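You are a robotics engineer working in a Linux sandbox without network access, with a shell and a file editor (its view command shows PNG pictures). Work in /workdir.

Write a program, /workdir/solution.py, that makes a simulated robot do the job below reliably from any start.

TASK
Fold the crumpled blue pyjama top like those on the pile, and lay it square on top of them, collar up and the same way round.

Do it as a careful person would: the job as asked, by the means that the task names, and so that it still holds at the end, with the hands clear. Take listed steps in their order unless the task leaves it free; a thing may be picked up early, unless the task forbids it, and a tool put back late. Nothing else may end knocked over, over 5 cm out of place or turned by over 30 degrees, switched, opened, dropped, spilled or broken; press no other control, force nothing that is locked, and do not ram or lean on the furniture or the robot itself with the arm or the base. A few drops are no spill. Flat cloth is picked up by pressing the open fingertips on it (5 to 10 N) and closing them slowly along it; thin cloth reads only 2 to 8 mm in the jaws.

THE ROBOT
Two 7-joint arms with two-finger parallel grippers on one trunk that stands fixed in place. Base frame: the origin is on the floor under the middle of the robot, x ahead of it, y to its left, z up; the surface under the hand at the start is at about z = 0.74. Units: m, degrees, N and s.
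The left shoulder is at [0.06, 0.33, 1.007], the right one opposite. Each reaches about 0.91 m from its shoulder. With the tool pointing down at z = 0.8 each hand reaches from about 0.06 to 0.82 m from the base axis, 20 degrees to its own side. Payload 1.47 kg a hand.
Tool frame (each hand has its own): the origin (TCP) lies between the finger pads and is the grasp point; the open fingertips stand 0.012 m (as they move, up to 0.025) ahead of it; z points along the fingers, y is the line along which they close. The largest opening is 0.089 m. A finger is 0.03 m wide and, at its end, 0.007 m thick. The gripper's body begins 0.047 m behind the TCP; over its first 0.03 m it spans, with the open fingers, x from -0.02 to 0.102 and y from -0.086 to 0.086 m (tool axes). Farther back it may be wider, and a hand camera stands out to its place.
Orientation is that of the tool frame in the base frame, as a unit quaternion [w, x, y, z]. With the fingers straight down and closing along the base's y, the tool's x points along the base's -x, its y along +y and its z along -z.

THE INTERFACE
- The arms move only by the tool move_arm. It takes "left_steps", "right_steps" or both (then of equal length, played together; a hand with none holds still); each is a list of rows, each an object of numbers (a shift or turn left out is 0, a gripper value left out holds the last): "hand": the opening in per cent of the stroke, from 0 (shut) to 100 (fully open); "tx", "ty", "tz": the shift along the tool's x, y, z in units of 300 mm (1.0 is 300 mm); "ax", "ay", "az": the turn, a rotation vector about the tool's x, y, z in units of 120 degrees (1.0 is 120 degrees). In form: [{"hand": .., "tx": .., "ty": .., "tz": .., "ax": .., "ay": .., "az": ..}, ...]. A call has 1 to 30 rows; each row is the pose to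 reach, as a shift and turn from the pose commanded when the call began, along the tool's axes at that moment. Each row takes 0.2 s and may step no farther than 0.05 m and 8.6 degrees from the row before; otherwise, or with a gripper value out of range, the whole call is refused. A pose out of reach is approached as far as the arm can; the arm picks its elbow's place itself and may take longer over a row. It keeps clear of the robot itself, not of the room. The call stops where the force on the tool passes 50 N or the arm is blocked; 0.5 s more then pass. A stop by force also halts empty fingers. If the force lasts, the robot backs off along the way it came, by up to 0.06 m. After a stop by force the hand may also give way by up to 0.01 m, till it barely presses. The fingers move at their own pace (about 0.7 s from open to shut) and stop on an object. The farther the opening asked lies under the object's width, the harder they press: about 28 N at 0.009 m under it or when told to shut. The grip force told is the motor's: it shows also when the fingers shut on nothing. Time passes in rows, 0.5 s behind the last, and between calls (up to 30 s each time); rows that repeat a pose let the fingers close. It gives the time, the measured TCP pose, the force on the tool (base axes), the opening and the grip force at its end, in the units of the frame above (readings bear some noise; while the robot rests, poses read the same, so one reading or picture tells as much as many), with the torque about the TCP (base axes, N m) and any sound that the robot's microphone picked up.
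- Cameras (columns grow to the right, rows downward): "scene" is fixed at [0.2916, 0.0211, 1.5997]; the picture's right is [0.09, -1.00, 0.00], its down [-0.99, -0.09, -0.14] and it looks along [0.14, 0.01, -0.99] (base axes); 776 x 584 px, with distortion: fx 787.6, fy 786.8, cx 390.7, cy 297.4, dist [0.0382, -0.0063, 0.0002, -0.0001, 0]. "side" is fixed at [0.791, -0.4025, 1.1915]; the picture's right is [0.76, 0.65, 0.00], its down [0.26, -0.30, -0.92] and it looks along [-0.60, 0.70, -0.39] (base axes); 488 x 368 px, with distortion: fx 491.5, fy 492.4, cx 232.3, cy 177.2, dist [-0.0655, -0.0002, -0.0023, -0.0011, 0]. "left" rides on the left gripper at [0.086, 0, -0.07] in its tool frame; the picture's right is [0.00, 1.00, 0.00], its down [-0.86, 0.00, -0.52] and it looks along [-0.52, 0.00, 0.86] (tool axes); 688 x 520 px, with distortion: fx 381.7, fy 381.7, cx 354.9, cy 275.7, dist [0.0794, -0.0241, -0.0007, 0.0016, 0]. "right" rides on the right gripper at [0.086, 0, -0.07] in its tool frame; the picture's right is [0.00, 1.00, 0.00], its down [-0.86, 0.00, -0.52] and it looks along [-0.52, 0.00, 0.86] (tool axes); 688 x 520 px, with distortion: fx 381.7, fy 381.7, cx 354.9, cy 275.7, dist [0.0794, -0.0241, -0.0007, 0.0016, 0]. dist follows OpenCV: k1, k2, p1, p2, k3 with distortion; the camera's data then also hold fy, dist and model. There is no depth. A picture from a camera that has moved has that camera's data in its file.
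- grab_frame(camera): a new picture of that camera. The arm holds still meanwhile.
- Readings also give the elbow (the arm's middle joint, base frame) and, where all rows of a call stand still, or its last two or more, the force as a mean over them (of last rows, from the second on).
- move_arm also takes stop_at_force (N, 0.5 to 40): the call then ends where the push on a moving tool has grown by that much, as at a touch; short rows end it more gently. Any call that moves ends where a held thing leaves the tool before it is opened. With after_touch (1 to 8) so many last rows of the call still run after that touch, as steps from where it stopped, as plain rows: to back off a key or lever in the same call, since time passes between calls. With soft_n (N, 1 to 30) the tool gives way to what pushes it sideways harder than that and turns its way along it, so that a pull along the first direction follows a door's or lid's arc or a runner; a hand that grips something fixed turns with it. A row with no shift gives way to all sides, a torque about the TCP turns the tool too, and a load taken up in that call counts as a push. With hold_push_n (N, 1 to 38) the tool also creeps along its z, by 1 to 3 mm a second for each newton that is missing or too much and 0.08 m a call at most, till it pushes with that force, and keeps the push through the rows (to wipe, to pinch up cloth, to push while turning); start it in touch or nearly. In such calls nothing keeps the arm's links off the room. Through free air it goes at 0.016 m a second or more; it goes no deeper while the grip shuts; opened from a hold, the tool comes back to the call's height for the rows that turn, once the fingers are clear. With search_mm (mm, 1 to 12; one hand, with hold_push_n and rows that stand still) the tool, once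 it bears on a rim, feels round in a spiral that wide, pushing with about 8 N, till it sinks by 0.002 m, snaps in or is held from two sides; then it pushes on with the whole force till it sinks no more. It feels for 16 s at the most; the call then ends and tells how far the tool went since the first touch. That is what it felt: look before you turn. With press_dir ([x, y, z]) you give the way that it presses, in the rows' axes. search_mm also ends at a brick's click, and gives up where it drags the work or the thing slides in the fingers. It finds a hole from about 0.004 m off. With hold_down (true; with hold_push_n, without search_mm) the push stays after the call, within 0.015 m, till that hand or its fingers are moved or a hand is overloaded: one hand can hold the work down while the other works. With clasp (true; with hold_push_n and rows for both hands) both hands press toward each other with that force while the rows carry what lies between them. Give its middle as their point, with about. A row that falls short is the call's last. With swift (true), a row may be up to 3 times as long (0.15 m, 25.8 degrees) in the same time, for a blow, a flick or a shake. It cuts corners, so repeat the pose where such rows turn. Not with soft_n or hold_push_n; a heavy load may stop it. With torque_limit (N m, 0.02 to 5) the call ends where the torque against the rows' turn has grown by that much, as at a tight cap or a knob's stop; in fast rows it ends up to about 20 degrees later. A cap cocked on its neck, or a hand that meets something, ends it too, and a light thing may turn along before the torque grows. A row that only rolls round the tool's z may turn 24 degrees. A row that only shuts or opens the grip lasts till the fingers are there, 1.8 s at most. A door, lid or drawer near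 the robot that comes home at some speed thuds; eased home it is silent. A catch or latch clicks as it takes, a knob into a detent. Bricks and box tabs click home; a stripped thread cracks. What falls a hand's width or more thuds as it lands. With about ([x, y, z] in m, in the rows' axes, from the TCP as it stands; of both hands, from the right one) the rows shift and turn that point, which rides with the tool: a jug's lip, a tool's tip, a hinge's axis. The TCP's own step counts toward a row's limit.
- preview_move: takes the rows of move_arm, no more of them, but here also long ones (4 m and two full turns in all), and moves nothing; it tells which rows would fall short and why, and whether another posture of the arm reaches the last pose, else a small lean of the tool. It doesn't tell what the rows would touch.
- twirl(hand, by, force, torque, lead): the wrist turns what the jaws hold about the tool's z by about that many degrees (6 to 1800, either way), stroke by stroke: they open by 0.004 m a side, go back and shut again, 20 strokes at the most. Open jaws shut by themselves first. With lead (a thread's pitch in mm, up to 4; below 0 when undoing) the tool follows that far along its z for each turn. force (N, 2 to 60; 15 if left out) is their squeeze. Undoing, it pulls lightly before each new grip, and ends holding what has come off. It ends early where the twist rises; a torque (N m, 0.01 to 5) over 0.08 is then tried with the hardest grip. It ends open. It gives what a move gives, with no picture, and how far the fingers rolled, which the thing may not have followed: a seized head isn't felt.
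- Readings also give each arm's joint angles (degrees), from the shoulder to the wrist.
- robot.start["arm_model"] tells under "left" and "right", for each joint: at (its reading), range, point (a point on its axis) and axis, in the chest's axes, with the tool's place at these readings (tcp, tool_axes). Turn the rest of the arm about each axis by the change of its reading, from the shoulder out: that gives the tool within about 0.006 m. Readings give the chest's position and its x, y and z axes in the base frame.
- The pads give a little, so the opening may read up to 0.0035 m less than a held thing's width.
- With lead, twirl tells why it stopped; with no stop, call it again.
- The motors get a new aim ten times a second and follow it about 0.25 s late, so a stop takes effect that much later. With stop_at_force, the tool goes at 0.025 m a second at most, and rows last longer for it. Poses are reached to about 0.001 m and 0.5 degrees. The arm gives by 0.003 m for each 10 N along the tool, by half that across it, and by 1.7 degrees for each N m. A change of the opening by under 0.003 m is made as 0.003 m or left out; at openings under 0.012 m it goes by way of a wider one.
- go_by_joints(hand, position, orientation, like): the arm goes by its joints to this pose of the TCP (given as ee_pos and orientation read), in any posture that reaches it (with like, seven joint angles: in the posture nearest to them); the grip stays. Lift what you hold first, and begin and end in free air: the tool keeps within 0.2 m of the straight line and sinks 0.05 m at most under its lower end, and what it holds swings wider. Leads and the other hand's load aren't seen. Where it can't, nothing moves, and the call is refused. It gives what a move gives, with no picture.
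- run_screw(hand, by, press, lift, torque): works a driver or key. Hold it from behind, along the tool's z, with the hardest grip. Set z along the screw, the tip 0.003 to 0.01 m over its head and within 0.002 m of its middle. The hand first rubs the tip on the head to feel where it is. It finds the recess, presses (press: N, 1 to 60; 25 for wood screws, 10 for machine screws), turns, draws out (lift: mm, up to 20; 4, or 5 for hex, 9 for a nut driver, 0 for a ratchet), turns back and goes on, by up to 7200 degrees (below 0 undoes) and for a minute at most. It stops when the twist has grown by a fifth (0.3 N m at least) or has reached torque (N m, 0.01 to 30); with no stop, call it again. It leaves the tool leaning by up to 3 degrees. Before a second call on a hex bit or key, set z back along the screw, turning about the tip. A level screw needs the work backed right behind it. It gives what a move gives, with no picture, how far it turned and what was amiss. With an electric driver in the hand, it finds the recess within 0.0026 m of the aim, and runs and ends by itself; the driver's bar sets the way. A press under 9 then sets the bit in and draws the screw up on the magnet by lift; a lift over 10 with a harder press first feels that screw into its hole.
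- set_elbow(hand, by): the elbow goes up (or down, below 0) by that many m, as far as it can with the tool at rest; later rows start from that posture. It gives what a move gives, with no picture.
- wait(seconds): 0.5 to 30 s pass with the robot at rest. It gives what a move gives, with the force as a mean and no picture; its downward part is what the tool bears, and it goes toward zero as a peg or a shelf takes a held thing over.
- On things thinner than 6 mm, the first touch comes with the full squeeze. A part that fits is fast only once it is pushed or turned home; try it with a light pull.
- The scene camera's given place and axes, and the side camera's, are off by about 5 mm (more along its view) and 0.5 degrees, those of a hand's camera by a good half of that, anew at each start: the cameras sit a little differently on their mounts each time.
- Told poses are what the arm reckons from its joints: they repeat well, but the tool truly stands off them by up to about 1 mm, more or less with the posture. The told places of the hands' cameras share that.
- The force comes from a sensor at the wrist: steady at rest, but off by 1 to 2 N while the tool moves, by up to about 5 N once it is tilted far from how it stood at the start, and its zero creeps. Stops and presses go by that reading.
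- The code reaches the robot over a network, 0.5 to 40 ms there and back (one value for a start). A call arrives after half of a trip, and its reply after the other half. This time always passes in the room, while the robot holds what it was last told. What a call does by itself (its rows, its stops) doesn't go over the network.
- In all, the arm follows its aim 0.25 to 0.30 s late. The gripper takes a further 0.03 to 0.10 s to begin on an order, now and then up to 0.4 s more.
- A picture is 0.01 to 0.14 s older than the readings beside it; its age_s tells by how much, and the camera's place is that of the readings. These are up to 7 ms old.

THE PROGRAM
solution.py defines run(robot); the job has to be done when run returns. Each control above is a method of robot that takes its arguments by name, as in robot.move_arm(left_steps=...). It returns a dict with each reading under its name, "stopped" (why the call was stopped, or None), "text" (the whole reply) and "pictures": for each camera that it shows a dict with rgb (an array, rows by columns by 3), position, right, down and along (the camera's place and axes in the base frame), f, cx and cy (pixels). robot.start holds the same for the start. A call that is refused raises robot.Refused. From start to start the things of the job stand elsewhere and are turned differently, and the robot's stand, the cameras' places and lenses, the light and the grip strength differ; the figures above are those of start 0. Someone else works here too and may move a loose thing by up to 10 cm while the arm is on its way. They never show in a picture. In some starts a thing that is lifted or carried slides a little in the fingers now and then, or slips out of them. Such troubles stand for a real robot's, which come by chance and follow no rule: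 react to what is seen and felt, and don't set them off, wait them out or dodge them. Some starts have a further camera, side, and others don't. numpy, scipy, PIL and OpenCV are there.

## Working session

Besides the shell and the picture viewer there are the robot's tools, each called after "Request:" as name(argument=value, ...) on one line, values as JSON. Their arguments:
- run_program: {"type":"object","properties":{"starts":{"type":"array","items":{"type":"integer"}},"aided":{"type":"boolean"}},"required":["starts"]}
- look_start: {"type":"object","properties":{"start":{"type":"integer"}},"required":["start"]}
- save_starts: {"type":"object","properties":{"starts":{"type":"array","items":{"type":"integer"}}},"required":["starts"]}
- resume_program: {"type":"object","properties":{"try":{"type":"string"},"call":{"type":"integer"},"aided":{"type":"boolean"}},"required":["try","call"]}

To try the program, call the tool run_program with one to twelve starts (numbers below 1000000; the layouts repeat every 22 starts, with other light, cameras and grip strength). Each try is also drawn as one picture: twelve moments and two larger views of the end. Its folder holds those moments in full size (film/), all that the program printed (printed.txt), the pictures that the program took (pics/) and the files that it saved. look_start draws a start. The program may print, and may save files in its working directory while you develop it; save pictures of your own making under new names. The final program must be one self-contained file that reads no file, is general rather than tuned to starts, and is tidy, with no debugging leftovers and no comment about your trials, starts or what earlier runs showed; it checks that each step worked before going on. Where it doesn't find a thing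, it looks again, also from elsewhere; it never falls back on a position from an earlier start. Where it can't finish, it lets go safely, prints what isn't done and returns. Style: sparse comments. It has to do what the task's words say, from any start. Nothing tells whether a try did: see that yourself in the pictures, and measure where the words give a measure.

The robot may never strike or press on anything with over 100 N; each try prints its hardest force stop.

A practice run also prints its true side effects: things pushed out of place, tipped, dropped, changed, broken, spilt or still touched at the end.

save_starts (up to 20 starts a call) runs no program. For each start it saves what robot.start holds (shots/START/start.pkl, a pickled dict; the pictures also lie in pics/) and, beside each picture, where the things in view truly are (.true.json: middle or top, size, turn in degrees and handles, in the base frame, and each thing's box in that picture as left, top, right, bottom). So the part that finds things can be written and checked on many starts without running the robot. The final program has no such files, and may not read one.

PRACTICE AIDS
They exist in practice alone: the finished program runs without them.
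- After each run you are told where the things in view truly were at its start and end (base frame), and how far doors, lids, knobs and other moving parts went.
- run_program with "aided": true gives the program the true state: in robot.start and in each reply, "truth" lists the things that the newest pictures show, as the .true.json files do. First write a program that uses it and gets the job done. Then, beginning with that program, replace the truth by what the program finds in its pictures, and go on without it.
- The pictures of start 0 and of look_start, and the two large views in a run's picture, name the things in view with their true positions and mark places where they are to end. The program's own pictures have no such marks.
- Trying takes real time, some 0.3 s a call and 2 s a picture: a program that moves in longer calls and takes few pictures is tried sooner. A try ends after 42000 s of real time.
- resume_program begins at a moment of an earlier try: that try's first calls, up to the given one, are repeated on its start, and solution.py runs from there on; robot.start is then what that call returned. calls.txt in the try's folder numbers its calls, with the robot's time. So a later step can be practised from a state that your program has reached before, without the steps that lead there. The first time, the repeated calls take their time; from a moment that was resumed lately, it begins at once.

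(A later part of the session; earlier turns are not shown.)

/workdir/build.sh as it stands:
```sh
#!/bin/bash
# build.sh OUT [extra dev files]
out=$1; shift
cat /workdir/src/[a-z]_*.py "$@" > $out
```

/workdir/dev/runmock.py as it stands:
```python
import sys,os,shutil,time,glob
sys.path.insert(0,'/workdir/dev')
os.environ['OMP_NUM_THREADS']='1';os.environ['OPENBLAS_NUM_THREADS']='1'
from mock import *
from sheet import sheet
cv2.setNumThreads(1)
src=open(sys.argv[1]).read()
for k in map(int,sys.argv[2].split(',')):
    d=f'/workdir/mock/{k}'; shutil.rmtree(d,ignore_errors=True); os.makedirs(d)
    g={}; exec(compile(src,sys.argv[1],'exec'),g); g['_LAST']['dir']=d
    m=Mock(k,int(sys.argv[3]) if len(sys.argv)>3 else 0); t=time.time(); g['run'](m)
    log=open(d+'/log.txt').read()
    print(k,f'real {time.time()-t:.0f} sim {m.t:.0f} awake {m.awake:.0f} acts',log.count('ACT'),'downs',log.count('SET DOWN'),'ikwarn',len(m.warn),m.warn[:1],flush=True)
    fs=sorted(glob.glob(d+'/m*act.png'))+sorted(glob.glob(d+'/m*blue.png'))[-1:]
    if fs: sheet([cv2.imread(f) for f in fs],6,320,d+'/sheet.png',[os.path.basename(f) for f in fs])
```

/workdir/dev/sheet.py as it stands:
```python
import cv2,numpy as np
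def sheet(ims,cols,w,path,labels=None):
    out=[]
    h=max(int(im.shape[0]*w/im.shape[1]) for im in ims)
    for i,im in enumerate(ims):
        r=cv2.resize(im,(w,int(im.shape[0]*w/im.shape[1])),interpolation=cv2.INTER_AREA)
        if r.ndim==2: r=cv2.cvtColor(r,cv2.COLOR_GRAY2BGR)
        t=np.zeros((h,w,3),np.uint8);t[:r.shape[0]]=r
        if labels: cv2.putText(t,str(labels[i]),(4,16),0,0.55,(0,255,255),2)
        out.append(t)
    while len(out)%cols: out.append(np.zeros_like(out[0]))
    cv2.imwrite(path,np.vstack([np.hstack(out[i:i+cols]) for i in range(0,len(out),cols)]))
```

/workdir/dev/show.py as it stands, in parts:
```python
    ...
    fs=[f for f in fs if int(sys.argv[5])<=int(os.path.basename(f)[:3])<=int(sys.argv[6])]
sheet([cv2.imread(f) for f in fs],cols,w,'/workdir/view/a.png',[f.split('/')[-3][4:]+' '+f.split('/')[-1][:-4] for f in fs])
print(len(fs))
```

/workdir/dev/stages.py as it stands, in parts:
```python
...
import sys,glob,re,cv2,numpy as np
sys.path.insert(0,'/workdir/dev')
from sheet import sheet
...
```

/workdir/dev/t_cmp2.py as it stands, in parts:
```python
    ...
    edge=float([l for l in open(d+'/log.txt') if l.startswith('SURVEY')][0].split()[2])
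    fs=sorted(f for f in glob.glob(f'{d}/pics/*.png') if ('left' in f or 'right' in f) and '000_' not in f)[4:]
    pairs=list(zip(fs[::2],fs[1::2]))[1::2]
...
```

```bash
cd /workdir; ./build.sh /tmp/t.py dev/debug.py dev/ids0.py dev/x3.py; for F in 1 -1; do FLAT=$F timeout 200 python dev/runmock.py /tmp/t.py $((F==1?9:4)) > /tmp/m$F.txt 2>&1 & done; wait; tail -3 /tmp/m1.txt /tmp/m-1.txt; for k in 9 4; do grep -c Traceback mock/$k/log.txt; grep "ACT\|SET DOWN\|DONE\|SLID" mock/$k/log.txt | cut -c1-150 | head -12; grep -c go_b mock/$k/log.txt; done
```

```text
0
ACT cost 72.7 hem-1+cuff-1 L(0.511,-0.217 -24 28,-12) R(0.808,-0.138 37 20,15) -> L(0.783,0.182 -133 5,-23) R(0.759,-0.114 -73 14,-20)  on 3 keys 4 r7
ACT cost 1.0 fold L(0.459,0.050 -79 0,0) R(0.500,-0.160 -64 0,0) -> L(0.554,0.068 -79 -34,-9) R(0.594,-0.137 -64 -29,-2)  on 11 keys 6 r15
ACT cost 0.2  L(0.532,0.035 -79 0,0) -> L(0.628,0.053 -79 -18,-4)  on 11 keys 6 r16
ACT cost 0.2  L(0.454,0.037 -79 0,0) -> L(0.549,0.055 -79 -34,-6)  on 11 keys 6 r17
ACT cost 0.2  L(0.451,0.030 -79 0,0) -> L(0.556,0.050 -79 -33,-7)  on 11 keys 6 r18
ACT cost 0.2  L(0.466,0.109 -79 0,0) -> L(0.561,0.127 -79 -38,-8)  on 11 keys 6 r19
SET DOWN Trouble: a side does not stay folded
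ACT cost 72.3 hem-1+cuff-1 L(0.464,0.112 -70 0,0) R(0.590,-0.137 95 0,0) -> L(0.809,0.109 -101 17,-2) R(0.793,-0.158 65 10,2)  on 3 keys 4 r24
ACT cost 86.3 hem-1+cuff-1 L(0.480,0.004 -86 0,0) R(0.631,-0.251 -42 0,0) -> L(0.723,0.176 -112 -6,-2) R(0.748,-0.104 -68 4,3)  on 3 keys 4 r31
ACT cost 0.8 fold L(0.423,0.143 -88 0,0) R(0.448,-0.112 77 0,0) -> L(0.539,0.147 -88 -39,-4) R(0.544,-0.113 77 -39,2)  on 2 keys 6 r40
ACT cost 2.0  L(0.457,0.101 -88 0,-10) R(0.483,-0.056 -73 -4,14) -> L(0.554,0.104 -88 -39,-16) R(0.580,-0.048 -73 -31,18)  on 2 keys 6 r42
ACT cost 0.1  R(0.443,0.151 91 0,0) -> R(0.540,0.154 91 -8,2)  on 1 keys 6 r43
19
0
ACT cost 0.5 fold L(0.425,-0.077 -1 0,0) R(0.715,-0.153 -1 0,0) -> L(0.427,0.020 -1 -1,-24) R(0.718,0.071 -1 10,11)  on 89 keys 6 r8
ACT cost 0.3  L(0.714,0.282 1 0,0) R(0.425,0.206 1 5,0) -> L(0.717,0.070 1 4,8) R(0.426,0.109 1 5,20)  on -89 keys 6 r9
SET DOWN Trouble: the sides are not folded to the width of the pile
ACT cost 27.2 ends L(0.802,0.112 -61 10,-17) R(0.422,0.015 -45 0,0) -> L(0.721,0.270 15 -8,4) R(0.721,-0.190 30 -6,2)  on -0 keys 4 r13
ACT cost 36.0 hem1+cuff1 L(0.531,0.255 44 0,0) R(0.486,-0.056 74 0,0) -> L(0.787,0.189 38 7,-1) R(0.711,-0.104 68 -4,1)  on -7 keys 4 r18
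ACT cost 49.2 hem-1+cuff-1 L(0.420,0.203 38 0,0) R(0.448,-0.104 97 0,0) -> L(0.715,0.196 38 -8,-2) R(0.739,-0.095 97 3,1)  on 3 keys 4 r25
ACT cost 47.5 hem-1+cuff-1 L(0.393,-0.003 -58 0,0) R(0.510,-0.211 107 -1,5) -> L(0.426,0.167 -94 6,-9) R(0.400,-0.060 71 5,11)  on 177 keys 4 r37
ACT cost 37.3 hem1+cuff1 L(0.785,0.176 -62 5,-9) R(0.656,-0.108 73 0,0) -> L(0.785,0.209 -51 6,-8) R(0.711,-0.083 83 -2,2)  on -7 keys 4 r43
ACT cost 1.0 fold L(0.395,0.158 -58 0,0) R(0.446,-0.084 92 -0,5) -> L(0.545,0.170 -58 -40,-1) R(0.543,-0.081 92 -39,4)  on 2 keys 6 r53
ACT cost 1.4  L(0.797,0.217 -60 8,-13) R(0.727,-0.079 90 -0,5) -> L(0.583,0.207 -60 14,-11) R(0.630,-0.080 90 21,3)  on -180 keys 6 r54
ACT cost 4.5  L(0.527,-0.092 2 25,1) R(0.651,-0.087 -28 -18,9) -> L(0.516,0.236 2 12,-36) R(0.649,0.228 -28 -1,46)  on 92 keys 6 r57
ACT cost 5.2  L(0.663,0.083 2 -10,-0) R(0.494,0.080 -13 -4,25) -> L(0.443,-0.233 89 31,-13) R(0.446,-0.403 77 13,0) top L(0.719,-0.243 89 50,-22) R(0.
30tail: option used in invalid context -- 3
```

View /workdir/runs/017_start44/film.png

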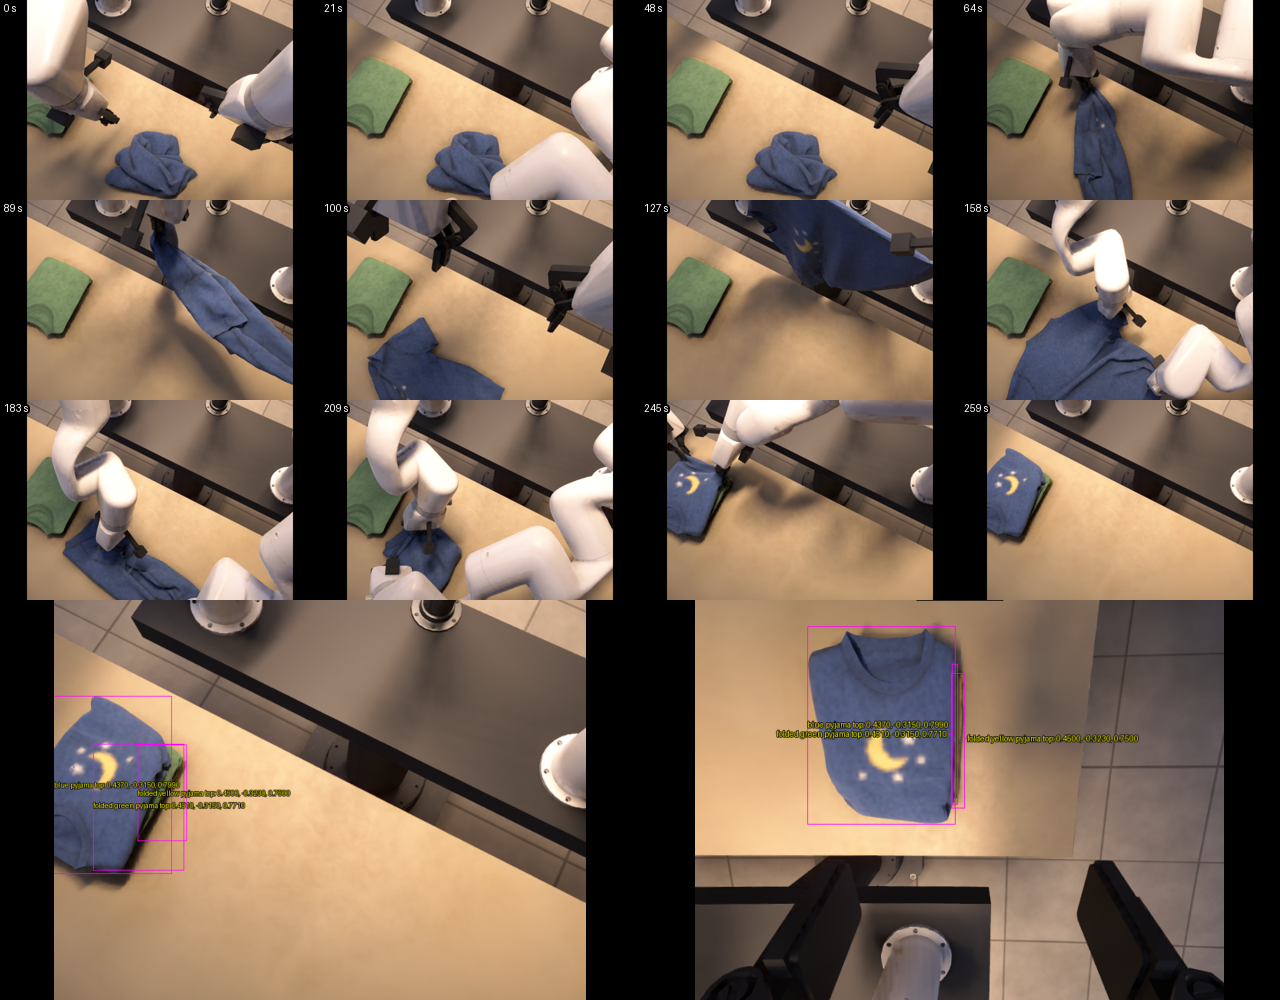

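```bash
cd /workdir; ./build.sh /tmp/t.py dev/debug.py dev/ids0.py dev/x3.py; cp /tmp/t.py solution.py; rm -rf src_018; cp -r src src_018; python -m py_compile solution.py && echo ok
```

```text
ok
```

Request:
run_program(starts=[75,73,77,78,82,76], aided=true)

```text
start 75: the program ran to its end; ended at 592 s after 355 calls; force stops 0; side effects: none; picture: runs/020_start75/film.png
truly, at the start (base frame, m): blue pyjama top middle [0.636, -0.296, 0.766], its own corners (two of the hem, then the upper outer ends) [[0.653, -0.302, 0.741], [0.618, -0.245, 0.741], [0.595, -0.21, 0.745], [0.703, -0.368, 0.741]], the middle of its top edge [0.632, -0.181, 0.741], 24% lying open; folded green pyjama top middle [0.601, -0.665, 0.771], turned -89.0 degrees; folded yellow pyjama top middle [0.6, -0.674, 0.75], turned -91.0 degrees
truly, at the end (base frame, m): blue pyjama top middle [0.726, -0.104, 0.75], its own corners (two of the hem, then the upper outer ends) [[0.613, 0.046, 0.742], [0.714, 0.108, 0.743], [0.608, -0.15, 0.741], [0.716, -0.241, 0.741]], the middle of its top edge [0.786, -0.302, 0.744], 48% lying open
The top is not folded and stacked: time

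start 73: the program ran to its end; ended at 547 s after 321 calls; force stops 0; side effects: none; picture: runs/020_start73/film.png
truly, at the start (base frame, m): blue pyjama top middle [0.622, 0.176, 0.766], its own corners (two of the hem, then the upper outer ends) [[0.636, 0.163, 0.741], [0.628, 0.229, 0.741], [0.621, 0.271, 0.745], [0.654, 0.082, 0.741]], the middle of its top edge [0.667, 0.282, 0.741], 24% lying open; folded green pyjama top middle [0.601, -0.215, 0.771], turned -89.0 degrees; folded yellow pyjama top middle [0.6, -0.224, 0.75], turned -91.0 degrees
truly, at the end (base frame, m): blue pyjama top middle [0.585, -0.216, 0.8], its own corners (two of the hem, then the upper outer ends) [[0.641, -0.152, 0.798], [0.654, -0.222, 0.785], [0.643, -0.251, 0.8], [0.66, -0.244, 0.801]], the middle of its top edge [0.703, -0.233, 0.793], 27% lying open; folded green pyjama top middle [0.601, -0.215, 0.771], turned -89.0 degrees; folded yellow pyjama top middle [0.6, -0.224, 0.75], turned -91.0 degrees

start 77: the program ran to its end; ended at 314 s after 195 calls; force stops 0; side effects: none; picture: runs/020_start77/film.png
truly, at the start (base frame, m): blue pyjama top middle [0.616, 0.262, 0.766], its own corners (two of the hem, then the upper outer ends) [[0.635, 0.263, 0.741], [0.582, 0.303, 0.741], [0.548, 0.328, 0.745], [0.705, 0.219, 0.741]], the middle of its top edge [0.572, 0.368, 0.741], 24% lying open; folded green pyjama top middle [0.601, -0.065, 0.771], turned -89.0 degrees; folded yellow pyjama top middle [0.6, -0.073, 0.75], turned -91.0 degrees
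truly, at the end (base frame, m): blue pyjama top middle [0.584, -0.073, 0.795], its own corners (two of the hem, then the upper outer ends) [[0.658, -0.037, 0.79], [0.682, -0.092, 0.788], [0.637, -0.093, 0.795], [0.653, -0.138, 0.791]], the middle of its top edge [0.701, -0.089, 0.783], 27% lying open; folded green pyjama top middle [0.601, -0.065, 0.771], turned -89.0 degrees; folded yellow pyjama top middle [0.6, -0.073, 0.75], turned -91.0 degrees

start 78: the program ran to its end; ended at 602 s after 373 calls; force stops 0; side effects: none; picture: runs/020_start78/film.png
truly, at the start (base frame, m): blue pyjama top middle [0.685, 0.282, 0.766], its own corners (two of the hem, then the upper outer ends) [[0.701, 0.271, 0.741], [0.682, 0.335, 0.741], [0.669, 0.375, 0.745], [0.731, 0.194, 0.741]], the middle of its top edge [0.713, 0.393, 0.741], 24% lying open; folded green pyjama top middle [0.701, -0.115, 0.771], turned -89.0 degrees; folded yellow pyjama top middle [0.7, -0.123, 0.75], turned -91.0 degrees
truly, at the end (base frame, m): blue pyjama top middle [0.737, 0.23, 0.745], its own corners (two of the hem, then the upper outer ends) [[0.617, 0.048, 0.742], [0.839, 0.006, 0.76], [0.932, 0.319, 0.767], [0.51, 0.362, 0.741]], the middle of its top edge [0.766, 0.416, 0.742], 88% lying open
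The top is not folded and stacked: time

start 82: the program ran to its end; ended at 376 s after 222 calls; force stops 0; side effects: none; picture: runs/020_start82/film.png
truly, at the start (base frame, m): blue pyjama top middle [0.576, 0.02, 0.766], its own corners (two of the hem, then the upper outer ends) [[0.594, 0.015, 0.741], [0.555, 0.069, 0.741], [0.529, 0.102, 0.745], [0.649, -0.047, 0.741]], the middle of its top edge [0.563, 0.134, 0.741], 24% lying open; folded green pyjama top middle [0.601, -0.365, 0.771], turned -89.0 degrees; folded yellow pyjama top middle [0.6, -0.374, 0.75], turned -91.0 degrees
truly, at the end (base frame, m): blue pyjama top middle [0.568, -0.376, 0.798], its own corners (two of the hem, then the upper outer ends) [[0.648, -0.299, 0.789], [0.607, -0.396, 0.789], [0.631, -0.435, 0.783], [0.627, -0.357, 0.789]], the middle of its top edge [0.69, -0.372, 0.783], 29% lying open; folded green pyjama top middle [0.588, -0.36, 0.771], turned -90.0 degrees; folded yellow pyjama top middle [0.589, -0.365, 0.75], turned -92.0 degrees

start 76: the program ran to its end; ended at 307 s after 189 calls; force stops 0; side effects: none; picture: runs/020_start76/film.png
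truly, at the start (base frame, m): blue pyjama top middle [0.413, -0.068, 0.766], its own corners (two of the hem, then the upper outer ends) [[0.43, -0.078, 0.741], [0.406, -0.015, 0.741], [0.391, 0.024, 0.745], [0.465, -0.153, 0.741]], the middle of its top edge [0.433, 0.045, 0.741], 24% lying open; folded green pyjama top middle [0.401, -0.365, 0.771], turned -89.0 degrees; folded yellow pyjama top middle [0.4, -0.373, 0.75], turned -91.0 degrees
truly, at the end (base frame, m): blue pyjama top middle [0.38, -0.36, 0.798], its own corners (two of the hem, then the upper outer ends) [[0.483, -0.313, 0.787], [0.469, -0.407, 0.803], [0.422, -0.306, 0.805], [0.426, -0.382, 0.791]], the middle of its top edge [0.482, -0.368, 0.786], 24% lying open; folded green pyjama top middle [0.401, -0.365, 0.771], turned -89.0 degrees; folded yellow pyjama top middle [0.4, -0.373, 0.75], turned -91.0 degrees
```

```bash
cd /workdir; ls -d runs/01[89]* runs/020*; cat dev/lg.sh; for k in 76 77 82; do echo "== $k"; grep "^ACT\|SET DOWN\|^BOX\|fault\|DONE\|SLID\|READY\|leant\|STOP" runs/020_start$k/log.txt | cut -c1-215; done
```

```text
runs/020_start73
runs/020_start75
runs/020_start76
runs/020_start77
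runs/020_start78
runs/020_start82
#!/bin/bash
grep -v '^   #\|PICS\|FOUND\|truth\|^FIT\|   hold\|out of reach: row\|SURVEY\|^RETURNED\|^END\|^SHIFT 0.0$\|\[.hardest press' /workdir/runs/$1/log.txt | grep -v "^BOX.*w 0.17[2-6] l 0.2[01].* fill 0.9[67] spill 0.00[345]$" | sed 's/ keys [0-9]//; s/ACT cost/A/; s/<run_path>.//; s/READY foldable/R/; s/BOX centre/B/' | cut -c1-${2:-170}
== 76
   #15 27.6s r97 move29 R [0.596, -0.064, 0.765] F[0.1, 0.0, 0.2] g0.0 q[16, 40, 11, 95, -10, 45, 6] STOP stopped in row 12 (right hand): the force on the tool changed by as much as was asked; the commanded pose now
BOX centre [0.402, -0.363] axis 1.8 w 0.174 l 0.214 fill 0.96 spill 0.004
   #24 43.2s r145 move29 R [0.402, -0.363, 0.806] F[-0.2, 0.0, 0.3] g0.0 q[5, -6, -11, 154, -2, 31, 1] STOP stopped in row 17 (right hand): the force on the tool changed by as much as was asked; the commanded pose n
ACT cost 0.2 strip L(0.478,-0.157 20 0,0) -> L(0.358,-0.176 20 19,23)  on -130 keys 4 r164
ACT cost 17.8 ends L(0.585,0.139 -36 0,-0) R(0.345,-0.171 -23 0,0) -> L(0.748,0.159 -18 1,0) R(0.591,-0.274 -5 -28,10)  on -20 keys 4 r615
ACT cost 36.5 hem1+hem-1 L(0.466,0.127 56 0,0) R(0.378,-0.124 71 0,0) -> L(0.736,-0.019 36 11,-5) R(0.577,-0.211 51 -23,19)  on -40 keys 4 r1242
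ACT cost 27.4 hem1+cuff1 L(0.608,0.229 -35 0,-0) R(0.758,-0.017 -21 19,-7) -> L(0.262,0.071 -42 29,9) R(0.377,-0.181 -28 17,-11)  on -163 keys 4 r1696
READY foldable True rough 3.4 corners [0.006, 0.005, 0.022, 0.019] neck 0.007 hem 0.024
ACT cost 0.6 fold L(0.258,0.081 -80 0,0) R(0.374,-0.185 85 0,0) -> L(0.459,0.115 -80 -39,-7) R(0.470,-0.173 85 -39,-7)  on 10 keys 6 r2046
ACT cost 0.7  L(0.666,0.141 -81 0,-0) R(0.637,-0.155 84 0,0) -> L(0.446,0.107 -81 20,7) R(0.541,-0.165 84 16,2)  on -171 keys 6 r2277
BOX centre [0.48, 0.012] axis 100.8 w 0.162 l 0.410 fill 0.97 spill 0.006
ACT cost 4.1  L(0.453,-0.188 11 25,5) R(0.573,-0.165 -19 -19,7) -> L(0.389,0.143 11 23,11) R(0.521,0.155 -19 -16,7)  on 101 keys 6 r2522
BOX centre [0.459, 0.117] axis 99.2 w 0.158 l 0.206 fill 0.95 spill 0.003
BOX centre [0.401, -0.363] axis 1.3 w 0.174 l 0.213 fill 0.96 spill 0.003
   shape fault 1.12
ACT cost 8.5  L(0.533,0.028 -156 -23,15) R(0.415,0.013 24 14,6) -> L(0.310,-0.306 -70 12,-25) R(0.317,-0.425 110 15,28) top L(0.546,-0.306 -70 10,-33) R(0.552,-0.414 110 2,33) wrench 19 on -179 keys 5 r2898
BOX centre [0.39, -0.358] axis 2.5 w 0.164 l 0.225 fill 0.93 spill 0.003
   shape fault 0.84
   place fault 0.92 off [-0.011, 0.005] 1.2 out [0.013, 0.001] in [0.013, 0.017] motif [-0.005, 0.009]
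DONE
== 77
   #12 21.6s r69 move29 L [0.707, 0.425, 0.765] F[-0.4, -0.1, 0.6] g0.0 q[-5, 49, -4, 77, 3, 52, -1] STOP stopped in row 12 (left hand): the force on the tool changed by as much as was asked; the commanded pose now 
BOX centre [0.598, -0.063] axis 2.0 w 0.174 l 0.213 fill 0.96 spill 0.003
   #22 42.5s r132 move29 R [0.598, -0.064, 0.805] F[0.0, 0.0, 0.2] g0.0 q[10, 37, 19, 94, -15, 50, 9] STOP stopped in row 16 (right hand): the force on the tool changed by as much as was asked; the commanded pose no
ACT cost 0.3 strip L(0.721,0.221 47 0,0) -> L(0.458,0.081 47 15,26)  on -120 keys 4 r150
ACT cost 35.4 ends L(0.635,0.436 -31 0,-0) R(0.446,0.074 -17 0,0) -> L(0.743,0.530 -4 1,0) R(0.743,0.070 10 21,4)  on -0 keys 4 r517
ACT cost 67.4 hem1+hem-1 L(0.497,0.403 77 0,0) R(0.497,0.138 92 0,0) -> L(0.809,0.317 59 9,-3) R(0.732,0.082 74 23,0)  on -20 keys 4 r1144
ACT cost 54.5 hem-1+cuff-1 L(0.441,0.098 17 10,3) R(0.738,0.070 167 24,-6) -> L(0.826,0.379 -92 16,-12) R(0.707,0.117 58 43,-17)  on -17 keys 4 r1558
READY foldable True rough 70.4 corners [0.028, 0.011, 0.061, 0.0] neck 0.014 hem 0.042
ACT cost 61.5 hem1+cuff1 L(0.838,0.390 52 15,20) R(0.740,0.101 52 16,20) -> L(0.815,0.378 44 11,19) R(0.679,0.116 43 2,22)  on -17 keys 4 r1989
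READY foldable True rough 2.3 corners [0.032, -0.002, 0.0, 0.0] neck 0.004 hem 0.001
ACT cost 0.4 fold L(0.425,0.447 79 0,0) R(0.424,0.131 79 0,0) -> L(0.622,0.408 79 -28,6) R(0.519,0.112 79 -23,6)  on -11 keys 6 r2382
ACT cost 2.0  L(0.842,0.357 48 17,18) R(0.691,0.110 63 7,13) -> L(0.606,0.416 48 15,17) R(0.597,0.135 63 31,7)  on 168 keys 6 r2664
BOX centre [0.596, 0.289] axis 75.9 w 0.156 l 0.433 fill 0.98 spill 0.005
ACT cost 9.7  L(0.598,0.079 16 -24,-7) R(0.489,0.106 1 25,0) -> L(0.635,0.263 16 -26,-35) R(0.532,0.294 1 25,10)  on 76 keys 7 r2985
BOX centre [0.572, 0.241] axis 77.2 w 0.168 l 0.219 fill 0.95 spill 0.003
BOX centre [0.598, -0.063] axis 1.9 w 0.174 l 0.212 fill 0.96 spill 0.002
   shape fault 0.7
ACT cost 8.0  L(0.607,0.124 2 -25,-1) R(0.490,0.158 -28 11,21) -> L(0.499,-0.006 108 5,-31) R(0.509,-0.127 83 13,15) top L(0.748,-0.010 108 13,-36) R(0.757,-0.107 83 12,20) wrench 15 on -178 keys 5 r3412
BOX centre [0.598, -0.065] axis 0.8 w 0.182 l 0.232 fill 0.91 spill 0.007
   shape fault 0.7
   place fault 0.52 off [-0.0, -0.001] -1.1 out [0.008, 0.009] in [-0.002, 0.004] motif [0.003, 0.003]
DONE
== 82
   #11 20.3s r68 move29 L [0.708, 0.157, 0.764] F[-0.4, 0.2, 0.5] g0.0 q[11, 53, 5, 70, -5, 55, 2] STOP stopped in row 12 (left hand): the force on the tool changed by as much as was asked; the commanded pose now li
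BOX centre [0.601, -0.37] axis 1.5 w 0.174 l 0.216 fill 0.96 spill 0.004
   #20 35.0s r115 move29 R [0.6, -0.37, 0.806] F[0.0, 0.1, 0.0] g0.0 q[8, 26, -13, 110, 8, 43, -5] STOP stopped in row 17 (right hand): the force on the tool changed by as much as was asked; the commanded pose now l
ACT cost 0.4 strip L(0.667,-0.053 31 4,3) -> L(0.522,-0.196 31 11,10)  on -110 keys 4 r132
ACT cost 30.8 ends L(0.606,0.201 -18 0,-0) R(0.503,-0.204 -18 0,0) -> L(0.741,0.230 -4 -4,-0) R(0.741,-0.230 -4 -4,0)  on -0 keys 4 r521
ACT cost 63.2 hem1+hem-1 L(0.487,0.123 -77 0,0) R(0.482,-0.151 88 0,0) -> L(0.830,0.197 -96 17,-7) R(0.739,-0.044 69 8,6)  on -20 keys 4 r1072
ACT cost 55.7 hem-1+cuff-1 L(0.456,-0.007 -43 0,0) R(0.736,-0.058 1 5,0) -> L(0.788,0.217 -133 7,-1) R(0.737,-0.047 -89 9,-4)  on -7 keys 4 r1770
READY foldable True rough 618.7 corners [0.002, 0.008, 0.033, 0.0] neck 0.045 hem 0.021
ACT cost 52.4 hem1+cuff1 L(0.803,0.246 -45 7,-7) R(0.763,-0.064 74 5,19) -> L(0.800,0.232 -51 8,-8) R(0.729,-0.062 68 -3,22)  on -7 keys 4 r2136
READY foldable True rough 0.0 corners [0.002, 0.012, 0.007, 0.0] neck 0.004 hem -0.002
ACT cost 0.7 fold L(0.423,0.259 -74 0,0) R(0.469,-0.069 91 0,0) -> L(0.573,0.267 -74 -38,-1) R(0.566,-0.066 91 -30,-1)  on 1 keys 6 r2532
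ACT cost 1.6  L(0.805,0.228 -59 8,-13) R(0.746,-0.062 76 2,10) -> L(0.597,0.217 -59 15,-13) R(0.649,-0.059 76 21,8)  on -179 keys 6 r2761
BOX centre [0.603, 0.118] axis 92.7 w 0.167 l 0.444 fill 0.96 spill 0.008
ACT cost 7.4  L(0.552,-0.093 3 30,1) R(0.674,-0.087 -27 -13,7) -> L(0.536,0.237 3 13,-35) R(0.667,0.231 -27 4,47)  on 93 keys 7 r3069
SET DOWN <run_path>.Trouble: the cloth is not in the fingers
BOX centre [0.602, 0.12] axis 92.7 w 0.165 l 0.440 fill 0.96 spill 0.007
ACT cost 7.4  L(0.552,-0.090 3 30,1) R(0.673,-0.084 -27 -13,7) -> L(0.536,0.237 3 13,-35) R(0.667,0.231 -27 6,43)  on 93 keys 7 r3336
BOX centre [0.599, 0.182] axis 92.8 w 0.161 l 0.238 fill 0.95 spill 0.006
BOX centre [0.601, -0.369] axis 1.1 w 0.173 l 0.214 fill 0.97 spill 0.003
   shape fault 0.96
SLID [0.601, -0.369] 0.08
BOX centre [0.593, -0.289] axis 5.4 w 0.173 l 0.215 fill 0.97 spill 0.004
ACT cost 7.2  L(0.669,0.072 3 -10,-0) R(0.540,0.073 -12 27,6) -> L(0.483,-0.234 92 31,-8) R(0.502,-0.363 86 22,31) top L(0.751,-0.217 92 56,-20) R(0.767,-0.329 86 15,29) wrench 14 on -175 keys 5 r3720
BOX centre [0.589, -0.304] axis 5.9 w 0.178 l 0.244 fill 0.95 spill 0.005
   shape fault 0.84
   place fault 0.95 off [-0.005, -0.014] 0.4 out [0.017, 0.016] in [-0.003, 0.017] motif [0.005, 0.017]
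DONE
SLID [0.593, -0.289] -0.08ls: cannot access 'runs/01[89]*': No such file or directory
```

```bash
cd /workdir; for k in 73 75 78; do echo "== $k"; grep "^ACT\|SET DOWN\|^BOX\|fault\|DONE\|SLID\|READY\|leant\|STOP" runs/020_start$k/log.txt | sed 's/ top L.*wrench/ wrench/; s/keys [0-9] //' | cut -c1-175; done
```

```text
== 73
   #12 21.0s r68 move29 L [0.717, 0.337, 0.764] F[0.3, -0.2, 0.5] g0.0 q[0, 50, 0, 76, 0, 53, 0] STOP stopped in row 12 (left hand): the force on the tool changed by as much a
BOX centre [0.598, -0.213] axis 2.1 w 0.175 l 0.212 fill 0.97 spill 0.003
   #22 38.3s r127 move29 R [0.597, -0.213, 0.806] F[-0.4, 0.0, 0.3] g0.0 q[3, 27, 9, 108, -5, 44, 3] STOP stopped in row 17 (right hand): the force on the tool changed by as m
ACT cost 0.2 strip L(0.649,0.288 6 0,0) -> L(0.475,-0.059 6 15,26)  on -120 r141
ACT cost 32.1 ends L(0.685,0.291 -54 0,-0) R(0.468,-0.046 -24 0,0) -> L(0.745,0.390 -22 -4,0) R(0.745,-0.070 9 6,2)  on -0 r489
ACT cost 0.1 strip L(0.567,0.010 -72 0,0) -> L(0.475,-0.059 -72 15,26)  on -120 r949
ACT cost 32.4 ends L(0.656,0.347 -13 0,-0) R(0.484,-0.053 -16 0,0) -> L(0.745,0.410 10 -3,1) R(0.745,-0.050 7 7,3)  on -0 r1414
ACT cost 106.5 hem-1+cuff-1 L(0.730,0.395 -36 0,-0) R(0.570,0.310 45 18,18) -> L(0.808,0.257 29 10,-2) R(0.820,-0.046 110 20,20)  on -13 r1824
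ACT cost 0.2 strip L(0.459,0.169 -90 0,-0) -> L(0.475,-0.059 -90 15,26)  on -120 r2202
ACT cost 32.4 ends L(0.744,0.291 -33 0,-0) R(0.477,-0.060 -26 0,0) -> L(0.745,0.410 4 -3,1) R(0.745,-0.050 11 7,3)  on -0 r2503
ACT cost 120.4 hem-1+cuff-1 L(0.741,0.397 -3 0,-0) R(0.517,0.246 39 8,6) -> L(0.846,0.266 48 19,-3) R(0.817,-0.029 89 23,12)  on -13 r2940
ACT cost 90.0 cuff1+cuff-1 L(0.452,0.170 58 0,0) R(0.824,-0.012 41 23,20) -> L(0.743,0.360 -5 -5,0) R(0.747,-0.031 -23 16,-9)  on -0 r3451
ACT cost 64.3 hem1+hem-1 L(0.485,0.298 72 0,0) R(0.465,0.035 87 0,0) -> L(0.834,0.211 48 18,-6) R(0.717,-0.006 63 5,3)  on -30 r3798
ACT cost 53.0 hem-1+cuff-1 L(0.434,0.102 -29 0,0) R(0.714,-0.012 151 9,-5) -> L(0.819,0.320 -121 12,-2) R(0.702,0.052 60 16,-7)  on -17 r4090
READY foldable True rough 498.6 corners [0.017, 0.007, 0.023, 0.0] neck 0.041 hem 0.016
ACT cost 53.5 hem1+cuff1 L(0.836,0.325 -42 15,-13) R(0.719,0.041 77 3,15) -> L(0.820,0.313 -46 12,-11) R(0.688,0.048 73 -3,19)  on -17 r4479
READY foldable True rough 6.8 corners [0.015, 0.005, 0.01, 0.0] neck 0.012 hem 0.006
ACT cost 0.5 fold L(0.425,0.394 81 0,0) R(0.435,0.087 81 0,0) -> L(0.620,0.365 81 -30,4) R(0.531,0.073 81 -25,4)  on -9 r4898
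ACT cost 1.9  L(0.826,0.311 50 16,19) R(0.703,0.047 65 4,9) -> L(0.618,0.354 50 18,17) R(0.609,0.067 65 29,3)  on 170 r5135
BOX centre [0.603, 0.24] axis 75.8 w 0.159 l 0.426 fill 0.97 spill 0.006
ACT cost 9.5  L(0.512,0.057 -164 19,5) R(0.614,0.031 -14 -10,2) -> L(0.548,0.234 -156 7,-43) R(0.662,0.218 -14 7,33)  on 76 r5395
BOX centre [0.583, 0.183] axis 73.8 w 0.173 l 0.217 fill 0.94 spill 0.002
BOX centre [0.598, -0.213] axis 2.1 w 0.175 l 0.212 fill 0.97 spill 0.003
   shape fault 0.49
ACT cost 7.7  L(0.614,0.070 -1 -20,0) R(0.494,0.104 -31 12,20) -> L(0.505,-0.155 98 16,-21) R(0.509,-0.279 76 12,19) wrench 13 on -178 r6067
BOX centre [0.595, -0.214] axis -2.7 w 0.170 l 0.231 fill 0.95 spill 0.005
   shape fault 0.64
   place fault 0.96 off [-0.003, -0.001] -4.8 out [0.007, 0.001] in [0.008, 0.017] motif [0.015, 0.009]
DONE
== 75
   #16 27.6s r90 move29 R [0.683, -0.114, 0.764] F[-0.2, -0.3, 0.7] g0.0 q[16, 51, 4, 75, -4, 53, 2] STOP stopped in row 12 (right hand): the force on the tool changed by as m
BOX centre [0.597, -0.661] axis 1.9 w 0.171 l 0.205 fill 0.97 spill 0.004
   #25 42.7s r135 move29 R [0.597, -0.662, 0.803] F[-0.2, 0.2, 2.6] g0.0 q[-4, 48, -37, 83, 31, 58, -17] STOP stopped in row 18 (right hand): the force on the tool changed by 
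ACT cost 0.1 strip R(0.718,-0.371 46 0,0) -> R(0.511,0.216 46 7,-5)  on 110 r158
ACT cost 36.0 ends L(0.506,0.211 27 0,0) R(0.641,-0.138 37 0,0) -> L(0.718,0.146 16 -5,-1) R(0.798,-0.307 26 7,-1)  on 10 r546
ACT cost 62.1 hem1+hem-1 L(0.496,0.009 -79 0,0) R(0.548,-0.258 -64 0,0) -> L(0.728,0.100 -70 -0,-3) R(0.816,-0.139 -55 16,5)  on 20 r1181
READY foldable True rough 24.1 corners [0.027, 0.029, 0.033, 0.005] neck 0.006 hem 0.031
ACT cost 71.8 hem1+cuff1 L(0.722,0.107 3 0,0) R(0.448,0.034 47 0,0) -> L(0.784,0.094 89 14,-0) R(0.833,-0.169 133 19,4)  on 7 r1630
ACT cost 72.8 hem1+cuff1 L(0.540,0.075 -97 0,-0) R(0.436,-0.163 -67 0,0) -> L(0.693,0.037 -40 -4,-5) R(0.830,-0.171 -10 18,4)  on 17 r1984
READY foldable True rough 108.5 corners [0.022, 0.006, 0.075, 0.027] neck 0.004 hem 0.046
ACT cost 68.5 hem1+cuff1 L(0.450,0.041 -85 0,0) R(0.437,-0.240 -54 0,0) -> L(0.785,0.080 -68 14,-0) R(0.853,-0.182 -37 23,4)  on 7 r2327
ACT cost 80.7 hem1+cuff1 L(0.535,0.038 -97 0,-0) R(0.470,-0.185 -66 0,0) -> L(0.723,0.034 -54 4,-2) R(0.821,-0.163 -23 16,5)  on 17 r2713
READY foldable True rough 102.5 corners [0.068, 0.0, 0.053, 0.007] neck 0.009 hem 0.037
ACT cost 73.9 hem-1+cuff-1 L(0.707,0.079 -84 0,-0) R(0.838,-0.215 51 16,19) -> L(0.642,0.083 -73 -18,-6) R(0.819,-0.172 62 13,21)  on 17 r3277
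READY foldable True rough 116.6 corners [0.066, 0.0, 0.068, -0.006] neck 0.007 hem 0.036
ACT cost 79.0 hem-1+cuff-1 L(0.641,0.099 -74 0,-0) R(0.842,-0.165 45 18,18) -> L(0.636,0.079 -73 -19,-6) R(0.836,-0.171 47 17,17)  on 17 r3681
READY foldable True rough 96.5 corners [0.057, 0.0, 0.068, -0.006] neck 0.003 hem 0.031
ACT cost 79.7 hem1+cuff1 L(0.444,-0.001 -87 0,0) R(0.427,-0.246 -57 0,0) -> L(0.789,0.095 -70 14,-0) R(0.843,-0.134 -40 24,4)  on 7 r4068
ACT cost 57.0 hem1+cuff1 L(0.565,0.153 -105 0,-0) R(0.448,-0.111 -74 0,0) -> L(0.704,0.082 -56 -3,-2) R(0.824,-0.168 -25 17,4)  on 17 r4417
READY foldable True rough 17.8 corners [0.036, 0.01, 0.044, 0.026] neck 0.006 hem 0.014
ACT cost 0.9 fold L(0.468,0.032 -84 0,0) R(0.435,-0.211 -69 0,0) -> L(0.579,0.045 -84 -27,-5) R(0.658,-0.182 -69 -17,0)  on 6 r4842
ACT cost 3.5  L(0.703,0.102 -82 0,-0) R(0.841,-0.188 38 20,15) -> L(0.607,0.089 -82 23,4) R(0.669,-0.198 38 19,15)  on -172 r5067
BOX centre [0.624, -0.099] axis -77.9 w 0.129 l 0.426 fill 0.97 spill 0.012
SET DOWN <run_path>.Trouble: the sides are not folded to the width of the pile
ACT cost 35.9 ends L(0.623,0.105 -26 0,-0) R(0.625,-0.290 -12 0,0) -> L(0.718,0.146 -16 -5,-1) R(0.798,-0.307 -2 7,-1)  on 10 r5341
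ACT cost 0.1 strip R(0.536,-0.037 81 0,0) -> R(0.511,0.216 81 7,-5)  on 110 r5998
ACT cost 35.9 ends L(0.531,0.216 4 0,0) R(0.665,-0.148 12 0,0) -> L(0.718,0.146 -6 -5,-1) R(0.798,-0.307 2 7,-1)  on 10 r6494
ACT cost 0.1 strip R(0.521,-0.033 71 0,0) -> R(0.511,0.216 71 7,-5)  on 110 r7037
ACT cost 35.9 ends L(0.524,0.215 1 0,0) R(0.643,-0.168 20 0,0) -> L(0.718,0.146 -6 -5,-1) R(0.798,-0.307 13 7,-1)  on 10 r7380
ACT cost 0.1 strip R(0.585,-0.024 79 0,0) -> R(0.511,0.216 79 7,-5)  on 110 r7817
SET DOWN <run_path>.GiveUp: time
== 78
   #12 21.4s r66 move29 L [0.688, 0.472, 0.764] F[0.2, -0.2, 0.1] g0.0 q[-11, 47, -2, 81, 2, 51, -1] STOP stopped in row 12 (left hand): the force on the tool changed by as mu
BOX centre [0.696, -0.118] axis 2.2 w 0.176 l 0.212 fill 0.96 spill 0.003
   #22 40.7s r126 move29 R [0.696, -0.118, 0.806] F[-0.1, -0.1, -0.2] g0.0 q[8, 51, 15, 69, -14, 61, 7] STOP stopped in row 17 (right hand): the force on the tool changed by a
ACT cost 0.6 strip L(0.691,0.400 13 0,0) -> L(0.553,0.024 13 10,28)  on -110 r144
ACT cost 82.1 ends L(0.693,0.400 -42 0,-0) R(0.535,0.033 -22 0,0) -> L(0.847,0.470 -18 21,3) R(0.847,0.010 2 45,4)  on -0 r460
ACT cost 0.6 strip L(0.715,0.083 -38 0,0) -> L(0.553,0.024 -38 10,28)  on -110 r867
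ACT cost 82.2 ends L(0.761,0.417 -40 0,-0) R(0.557,0.033 -27 0,0) -> L(0.847,0.470 -12 21,3) R(0.847,0.010 1 45,4)  on -0 r1328
ACT cost 0.7 strip L(0.671,0.300 39 0,0) -> L(0.553,0.024 39 10,28)  on -110 r1795
ACT cost 81.9 ends L(0.674,0.392 -5 0,-0) R(0.575,0.046 -0 0,0) -> L(0.847,0.470 11 21,3) R(0.847,0.010 16 45,4)  on -0 r2043
ACT cost 0.6 strip L(0.713,0.195 -46 0,0) -> L(0.553,0.024 -46 10,28)  on -110 r2431
ACT cost 82.5 ends L(0.799,0.381 -42 7,-7) R(0.561,0.028 -20 0,0) -> L(0.847,0.470 -8 22,1) R(0.847,0.010 14 45,4)  on -0 r2741
ACT cost 167.7 cuff1+cuff-1 L(0.809,0.430 11 10,2) R(0.568,0.167 -39 0,0) -> L(0.848,0.443 51 20,8) R(0.831,0.035 1 44,2)  on -10 r3180
ACT cost 152.4 hem1+hem-1 L(0.566,0.374 90 0,0) R(0.568,0.128 90 0,0) -> L(0.903,0.256 58 36,-16) R(0.785,0.059 58 35,-1)  on -30 r3546
READY foldable False rough 17.1 corners [0.004, 0.056, 0.009, 0.0] neck 0.013 hem 0.004
ACT cost 135.3 hem-1+cuff-1 L(0.529,0.132 -25 0,0) R(0.791,0.038 20 23,9) -> L(0.919,0.295 -118 42,-9) R(0.819,0.046 -72 54,-9)  on -17 r3868
ACT cost 125.8 hem-1+cuff-1 L(0.529,0.370 59 0,0) R(0.591,0.076 90 0,0) -> L(0.862,0.357 28 22,-2) R(0.766,0.084 58 30,4)  on -7 r4159
READY foldable True rough 6.1 corners [0.039, 0.03, 0.01, 0.0] neck 0.007 hem 0.001
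ACT cost 0.8 fold L(0.529,0.370 77 0,0) R(0.566,0.041 92 0,0) -> L(0.638,0.370 77 -25,-1) R(0.663,0.046 92 0,3)  on 2 r4527
ACT cost 0.5  L(0.591,0.347 -71 0,0) -> L(0.687,0.357 -71 -14,-1)  on 4 r4736
ACT cost 4.3  L(0.880,0.364 32 25,16) -> L(0.725,0.362 32 24,16)  on -178 r4903
BOX centre [0.712, 0.242] axis 81.4 w 0.163 l 0.429 fill 0.97 spill 0.021
SET DOWN <run_path>.Trouble: the sides are not folded to the width of the pile
ACT cost 83.7 ends L(0.661,0.434 28 0,0) R(0.765,0.038 34 17,11) -> L(0.847,0.470 14 21,3) R(0.847,0.010 19 42,10)  on -0 r5147
ACT cost 0.7 strip L(0.651,0.440 32 0,0) -> L(0.553,0.024 32 10,28)  on -110 r5567
ACT cost 82.0 ends L(0.715,0.411 -38 0,-0) R(0.554,0.014 -10 0,0) -> L(0.847,0.470 -16 21,3) R(0.847,0.010 12 45,4)  on -0 r6076
ACT cost 162.1 hem1+hem-1 L(0.557,0.393 88 0,0) R(0.547,0.107 88 0,0) -> L(0.905,0.282 59 36,-16) R(0.768,0.050 59 25,4)  on -30 r6618
READY foldable False rough 5.1 corners [0.003, -0.001, 0.006, 0.0] neck 0.011 hem 0.006
ACT cost 137.9 hem-1+cuff-1 L(0.529,0.112 -25 5,-2) R(0.772,0.034 6 25,2) -> L(0.917,0.269 -120 42,-13) R(0.820,0.044 -90 50,-6)  on -17 r7291
ACT cost 121.3 hem-1+cuff-1 L(0.534,0.351 61 0,0) R(0.609,0.061 91 0,0) -> L(0.864,0.349 26 23,-0) R(0.765,0.077 57 29,3)  on -7 r7708
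SET DOWN <run_path>.GiveUp: time
```

```bash
cd /workdir; cat > dev/ends.py <<'E'
import sys,glob,cv2;sys.path.insert(0,'/workdir/dev')
from sheet import sheet
ims=[]
for r in sys.argv[1].split(','):
  for d in sorted(glob.glob('/workdir/runs/'+r)):
    im=cv2.imread(d+'/film.png'); h,w=im.shape[:2]
    fs=sorted(f for f in glob.glob(d+'/pics/*.png') if 'left' in f or 'right' in f)
    for f in fs[-2:]:
        t=cv2.imread(f)[0:400,110:580].copy(); cv2.putText(t,d.split('/')[-1],(5,20),0,0.7,(255,255,255),2); ims.append(t)
sheet(ims,int(sys.argv[2]) if len(sys.argv)>2 else 4,int(sys.argv[3]) if len(sys.argv)>3 else 440,'/workdir/view/a.png')
E
python dev/ends.py 020_start73,020_start76,020_start77,020_start82; python dev/stages.py view/b.png 020_start75 18
```

```text
(no output)
```

View /workdir/view/a.png

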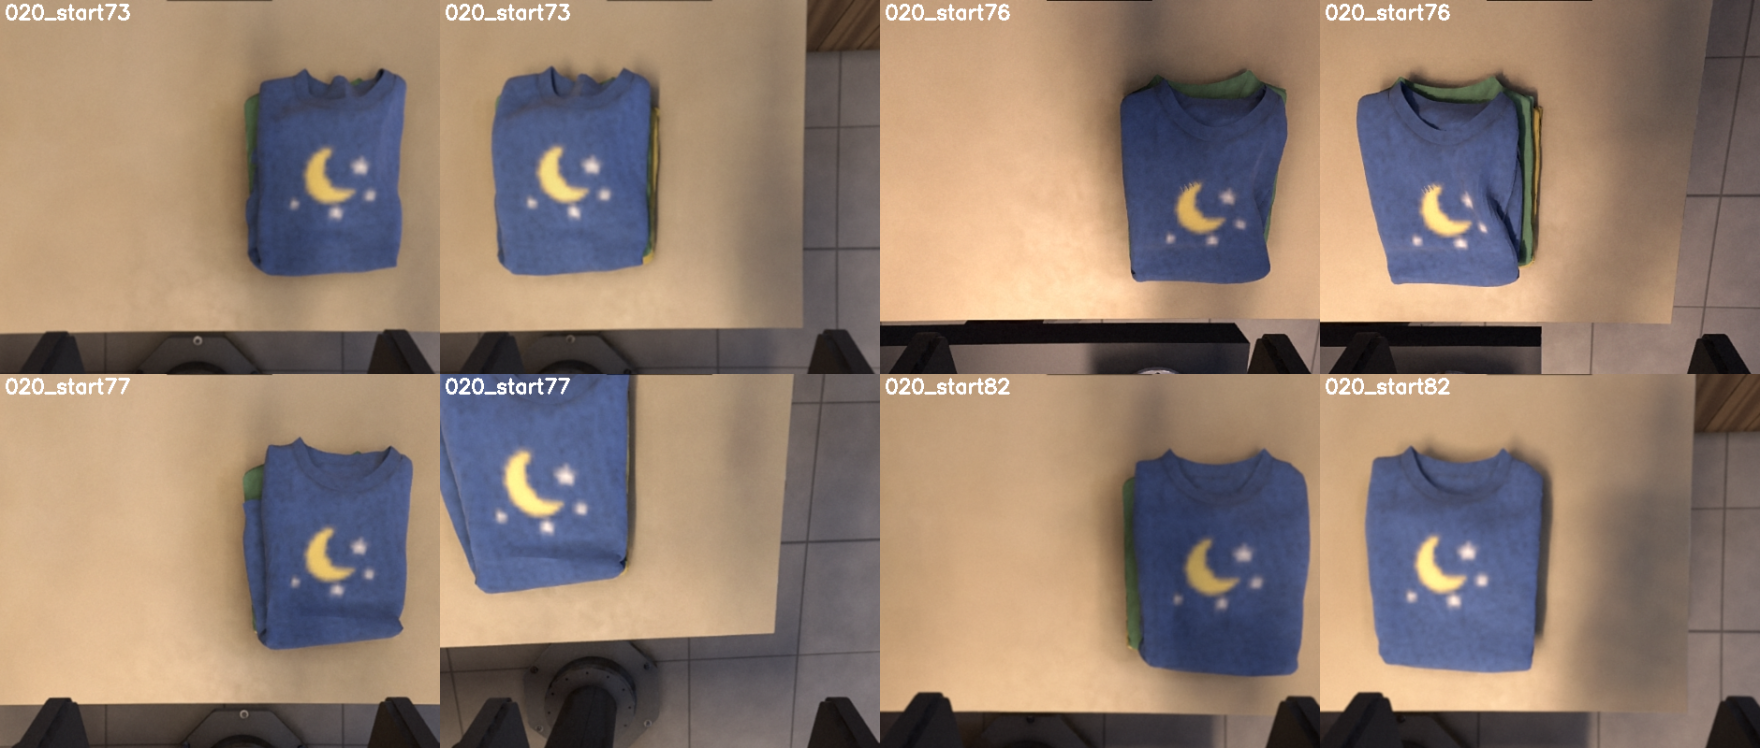

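View /workdir/view/b.png

```text
read_image /workdir/view/b.png failed: ret.returncode=1, ret.stderr=b'convert: the picture is 5400x300 pixels; each side may be at most 4096\n'
```

```bash
cd /workdir; cat dev/acts.py; python - <<'E'
import sys,glob,cv2;sys.path.insert(0,'/workdir/dev')
from sheet import sheet
for r,o in (('020_start75','a'),('020_start78','b')):
    ims=[]
    for f in sorted(glob.glob(f'/workdir/runs/{r}/m*_act.png')):
        im=cv2.imread(f); cv2.putText(im,str(len(ims)+1),(5,25),0,0.9,(255,255,255),2); ims.append(im[:400])
    sheet(ims,7,275,f'/workdir/view/{o}.png')
E
```

```text
"""acts.py OUT half run:n,n,... run:n ... : enlarged act maps (n = index of the ACT, 0-based, may be negative)"""
import sys,glob,re,cv2,numpy as np
sys.path.insert(0,'/workdir/dev')
from sheet import sheet
ims,labs=[],[]; h=int(sys.argv[2])
for a in sys.argv[3:]:
    r,ns=a.split(':'); fs=sorted(glob.glob(f'/workdir/runs/{r}/m*_act.png'),key=lambda f:int(re.findall(r'/m(\d+)_',f)[0]))
    for n in map(int,ns.split(',')):
        im=cv2.imread(fs[n]); m=(im[...,0].astype(int)-im[...,2]>15)&(im[...,0].astype(int)-im[...,1]>8); m=cv2.erode(np.uint8(m),np.ones((7,7)))>0
        c=np.median(np.argwhere(m),0).astype(int) if m.any() else np.array(im.shape[:2])//2
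        im=cv2.copyMakeBorder(im,h,h,h,h,0)[c[0]:c[0]+2*h,c[1]:c[1]+2*h]
        ims.append(cv2.resize(im,(400,400),interpolation=cv2.INTER_CUBIC)); labs.append(r.split('t')[-1]+f' act{n}')
sheet(ims,min(4,len(ims)),370,sys.argv[1],labs)
```

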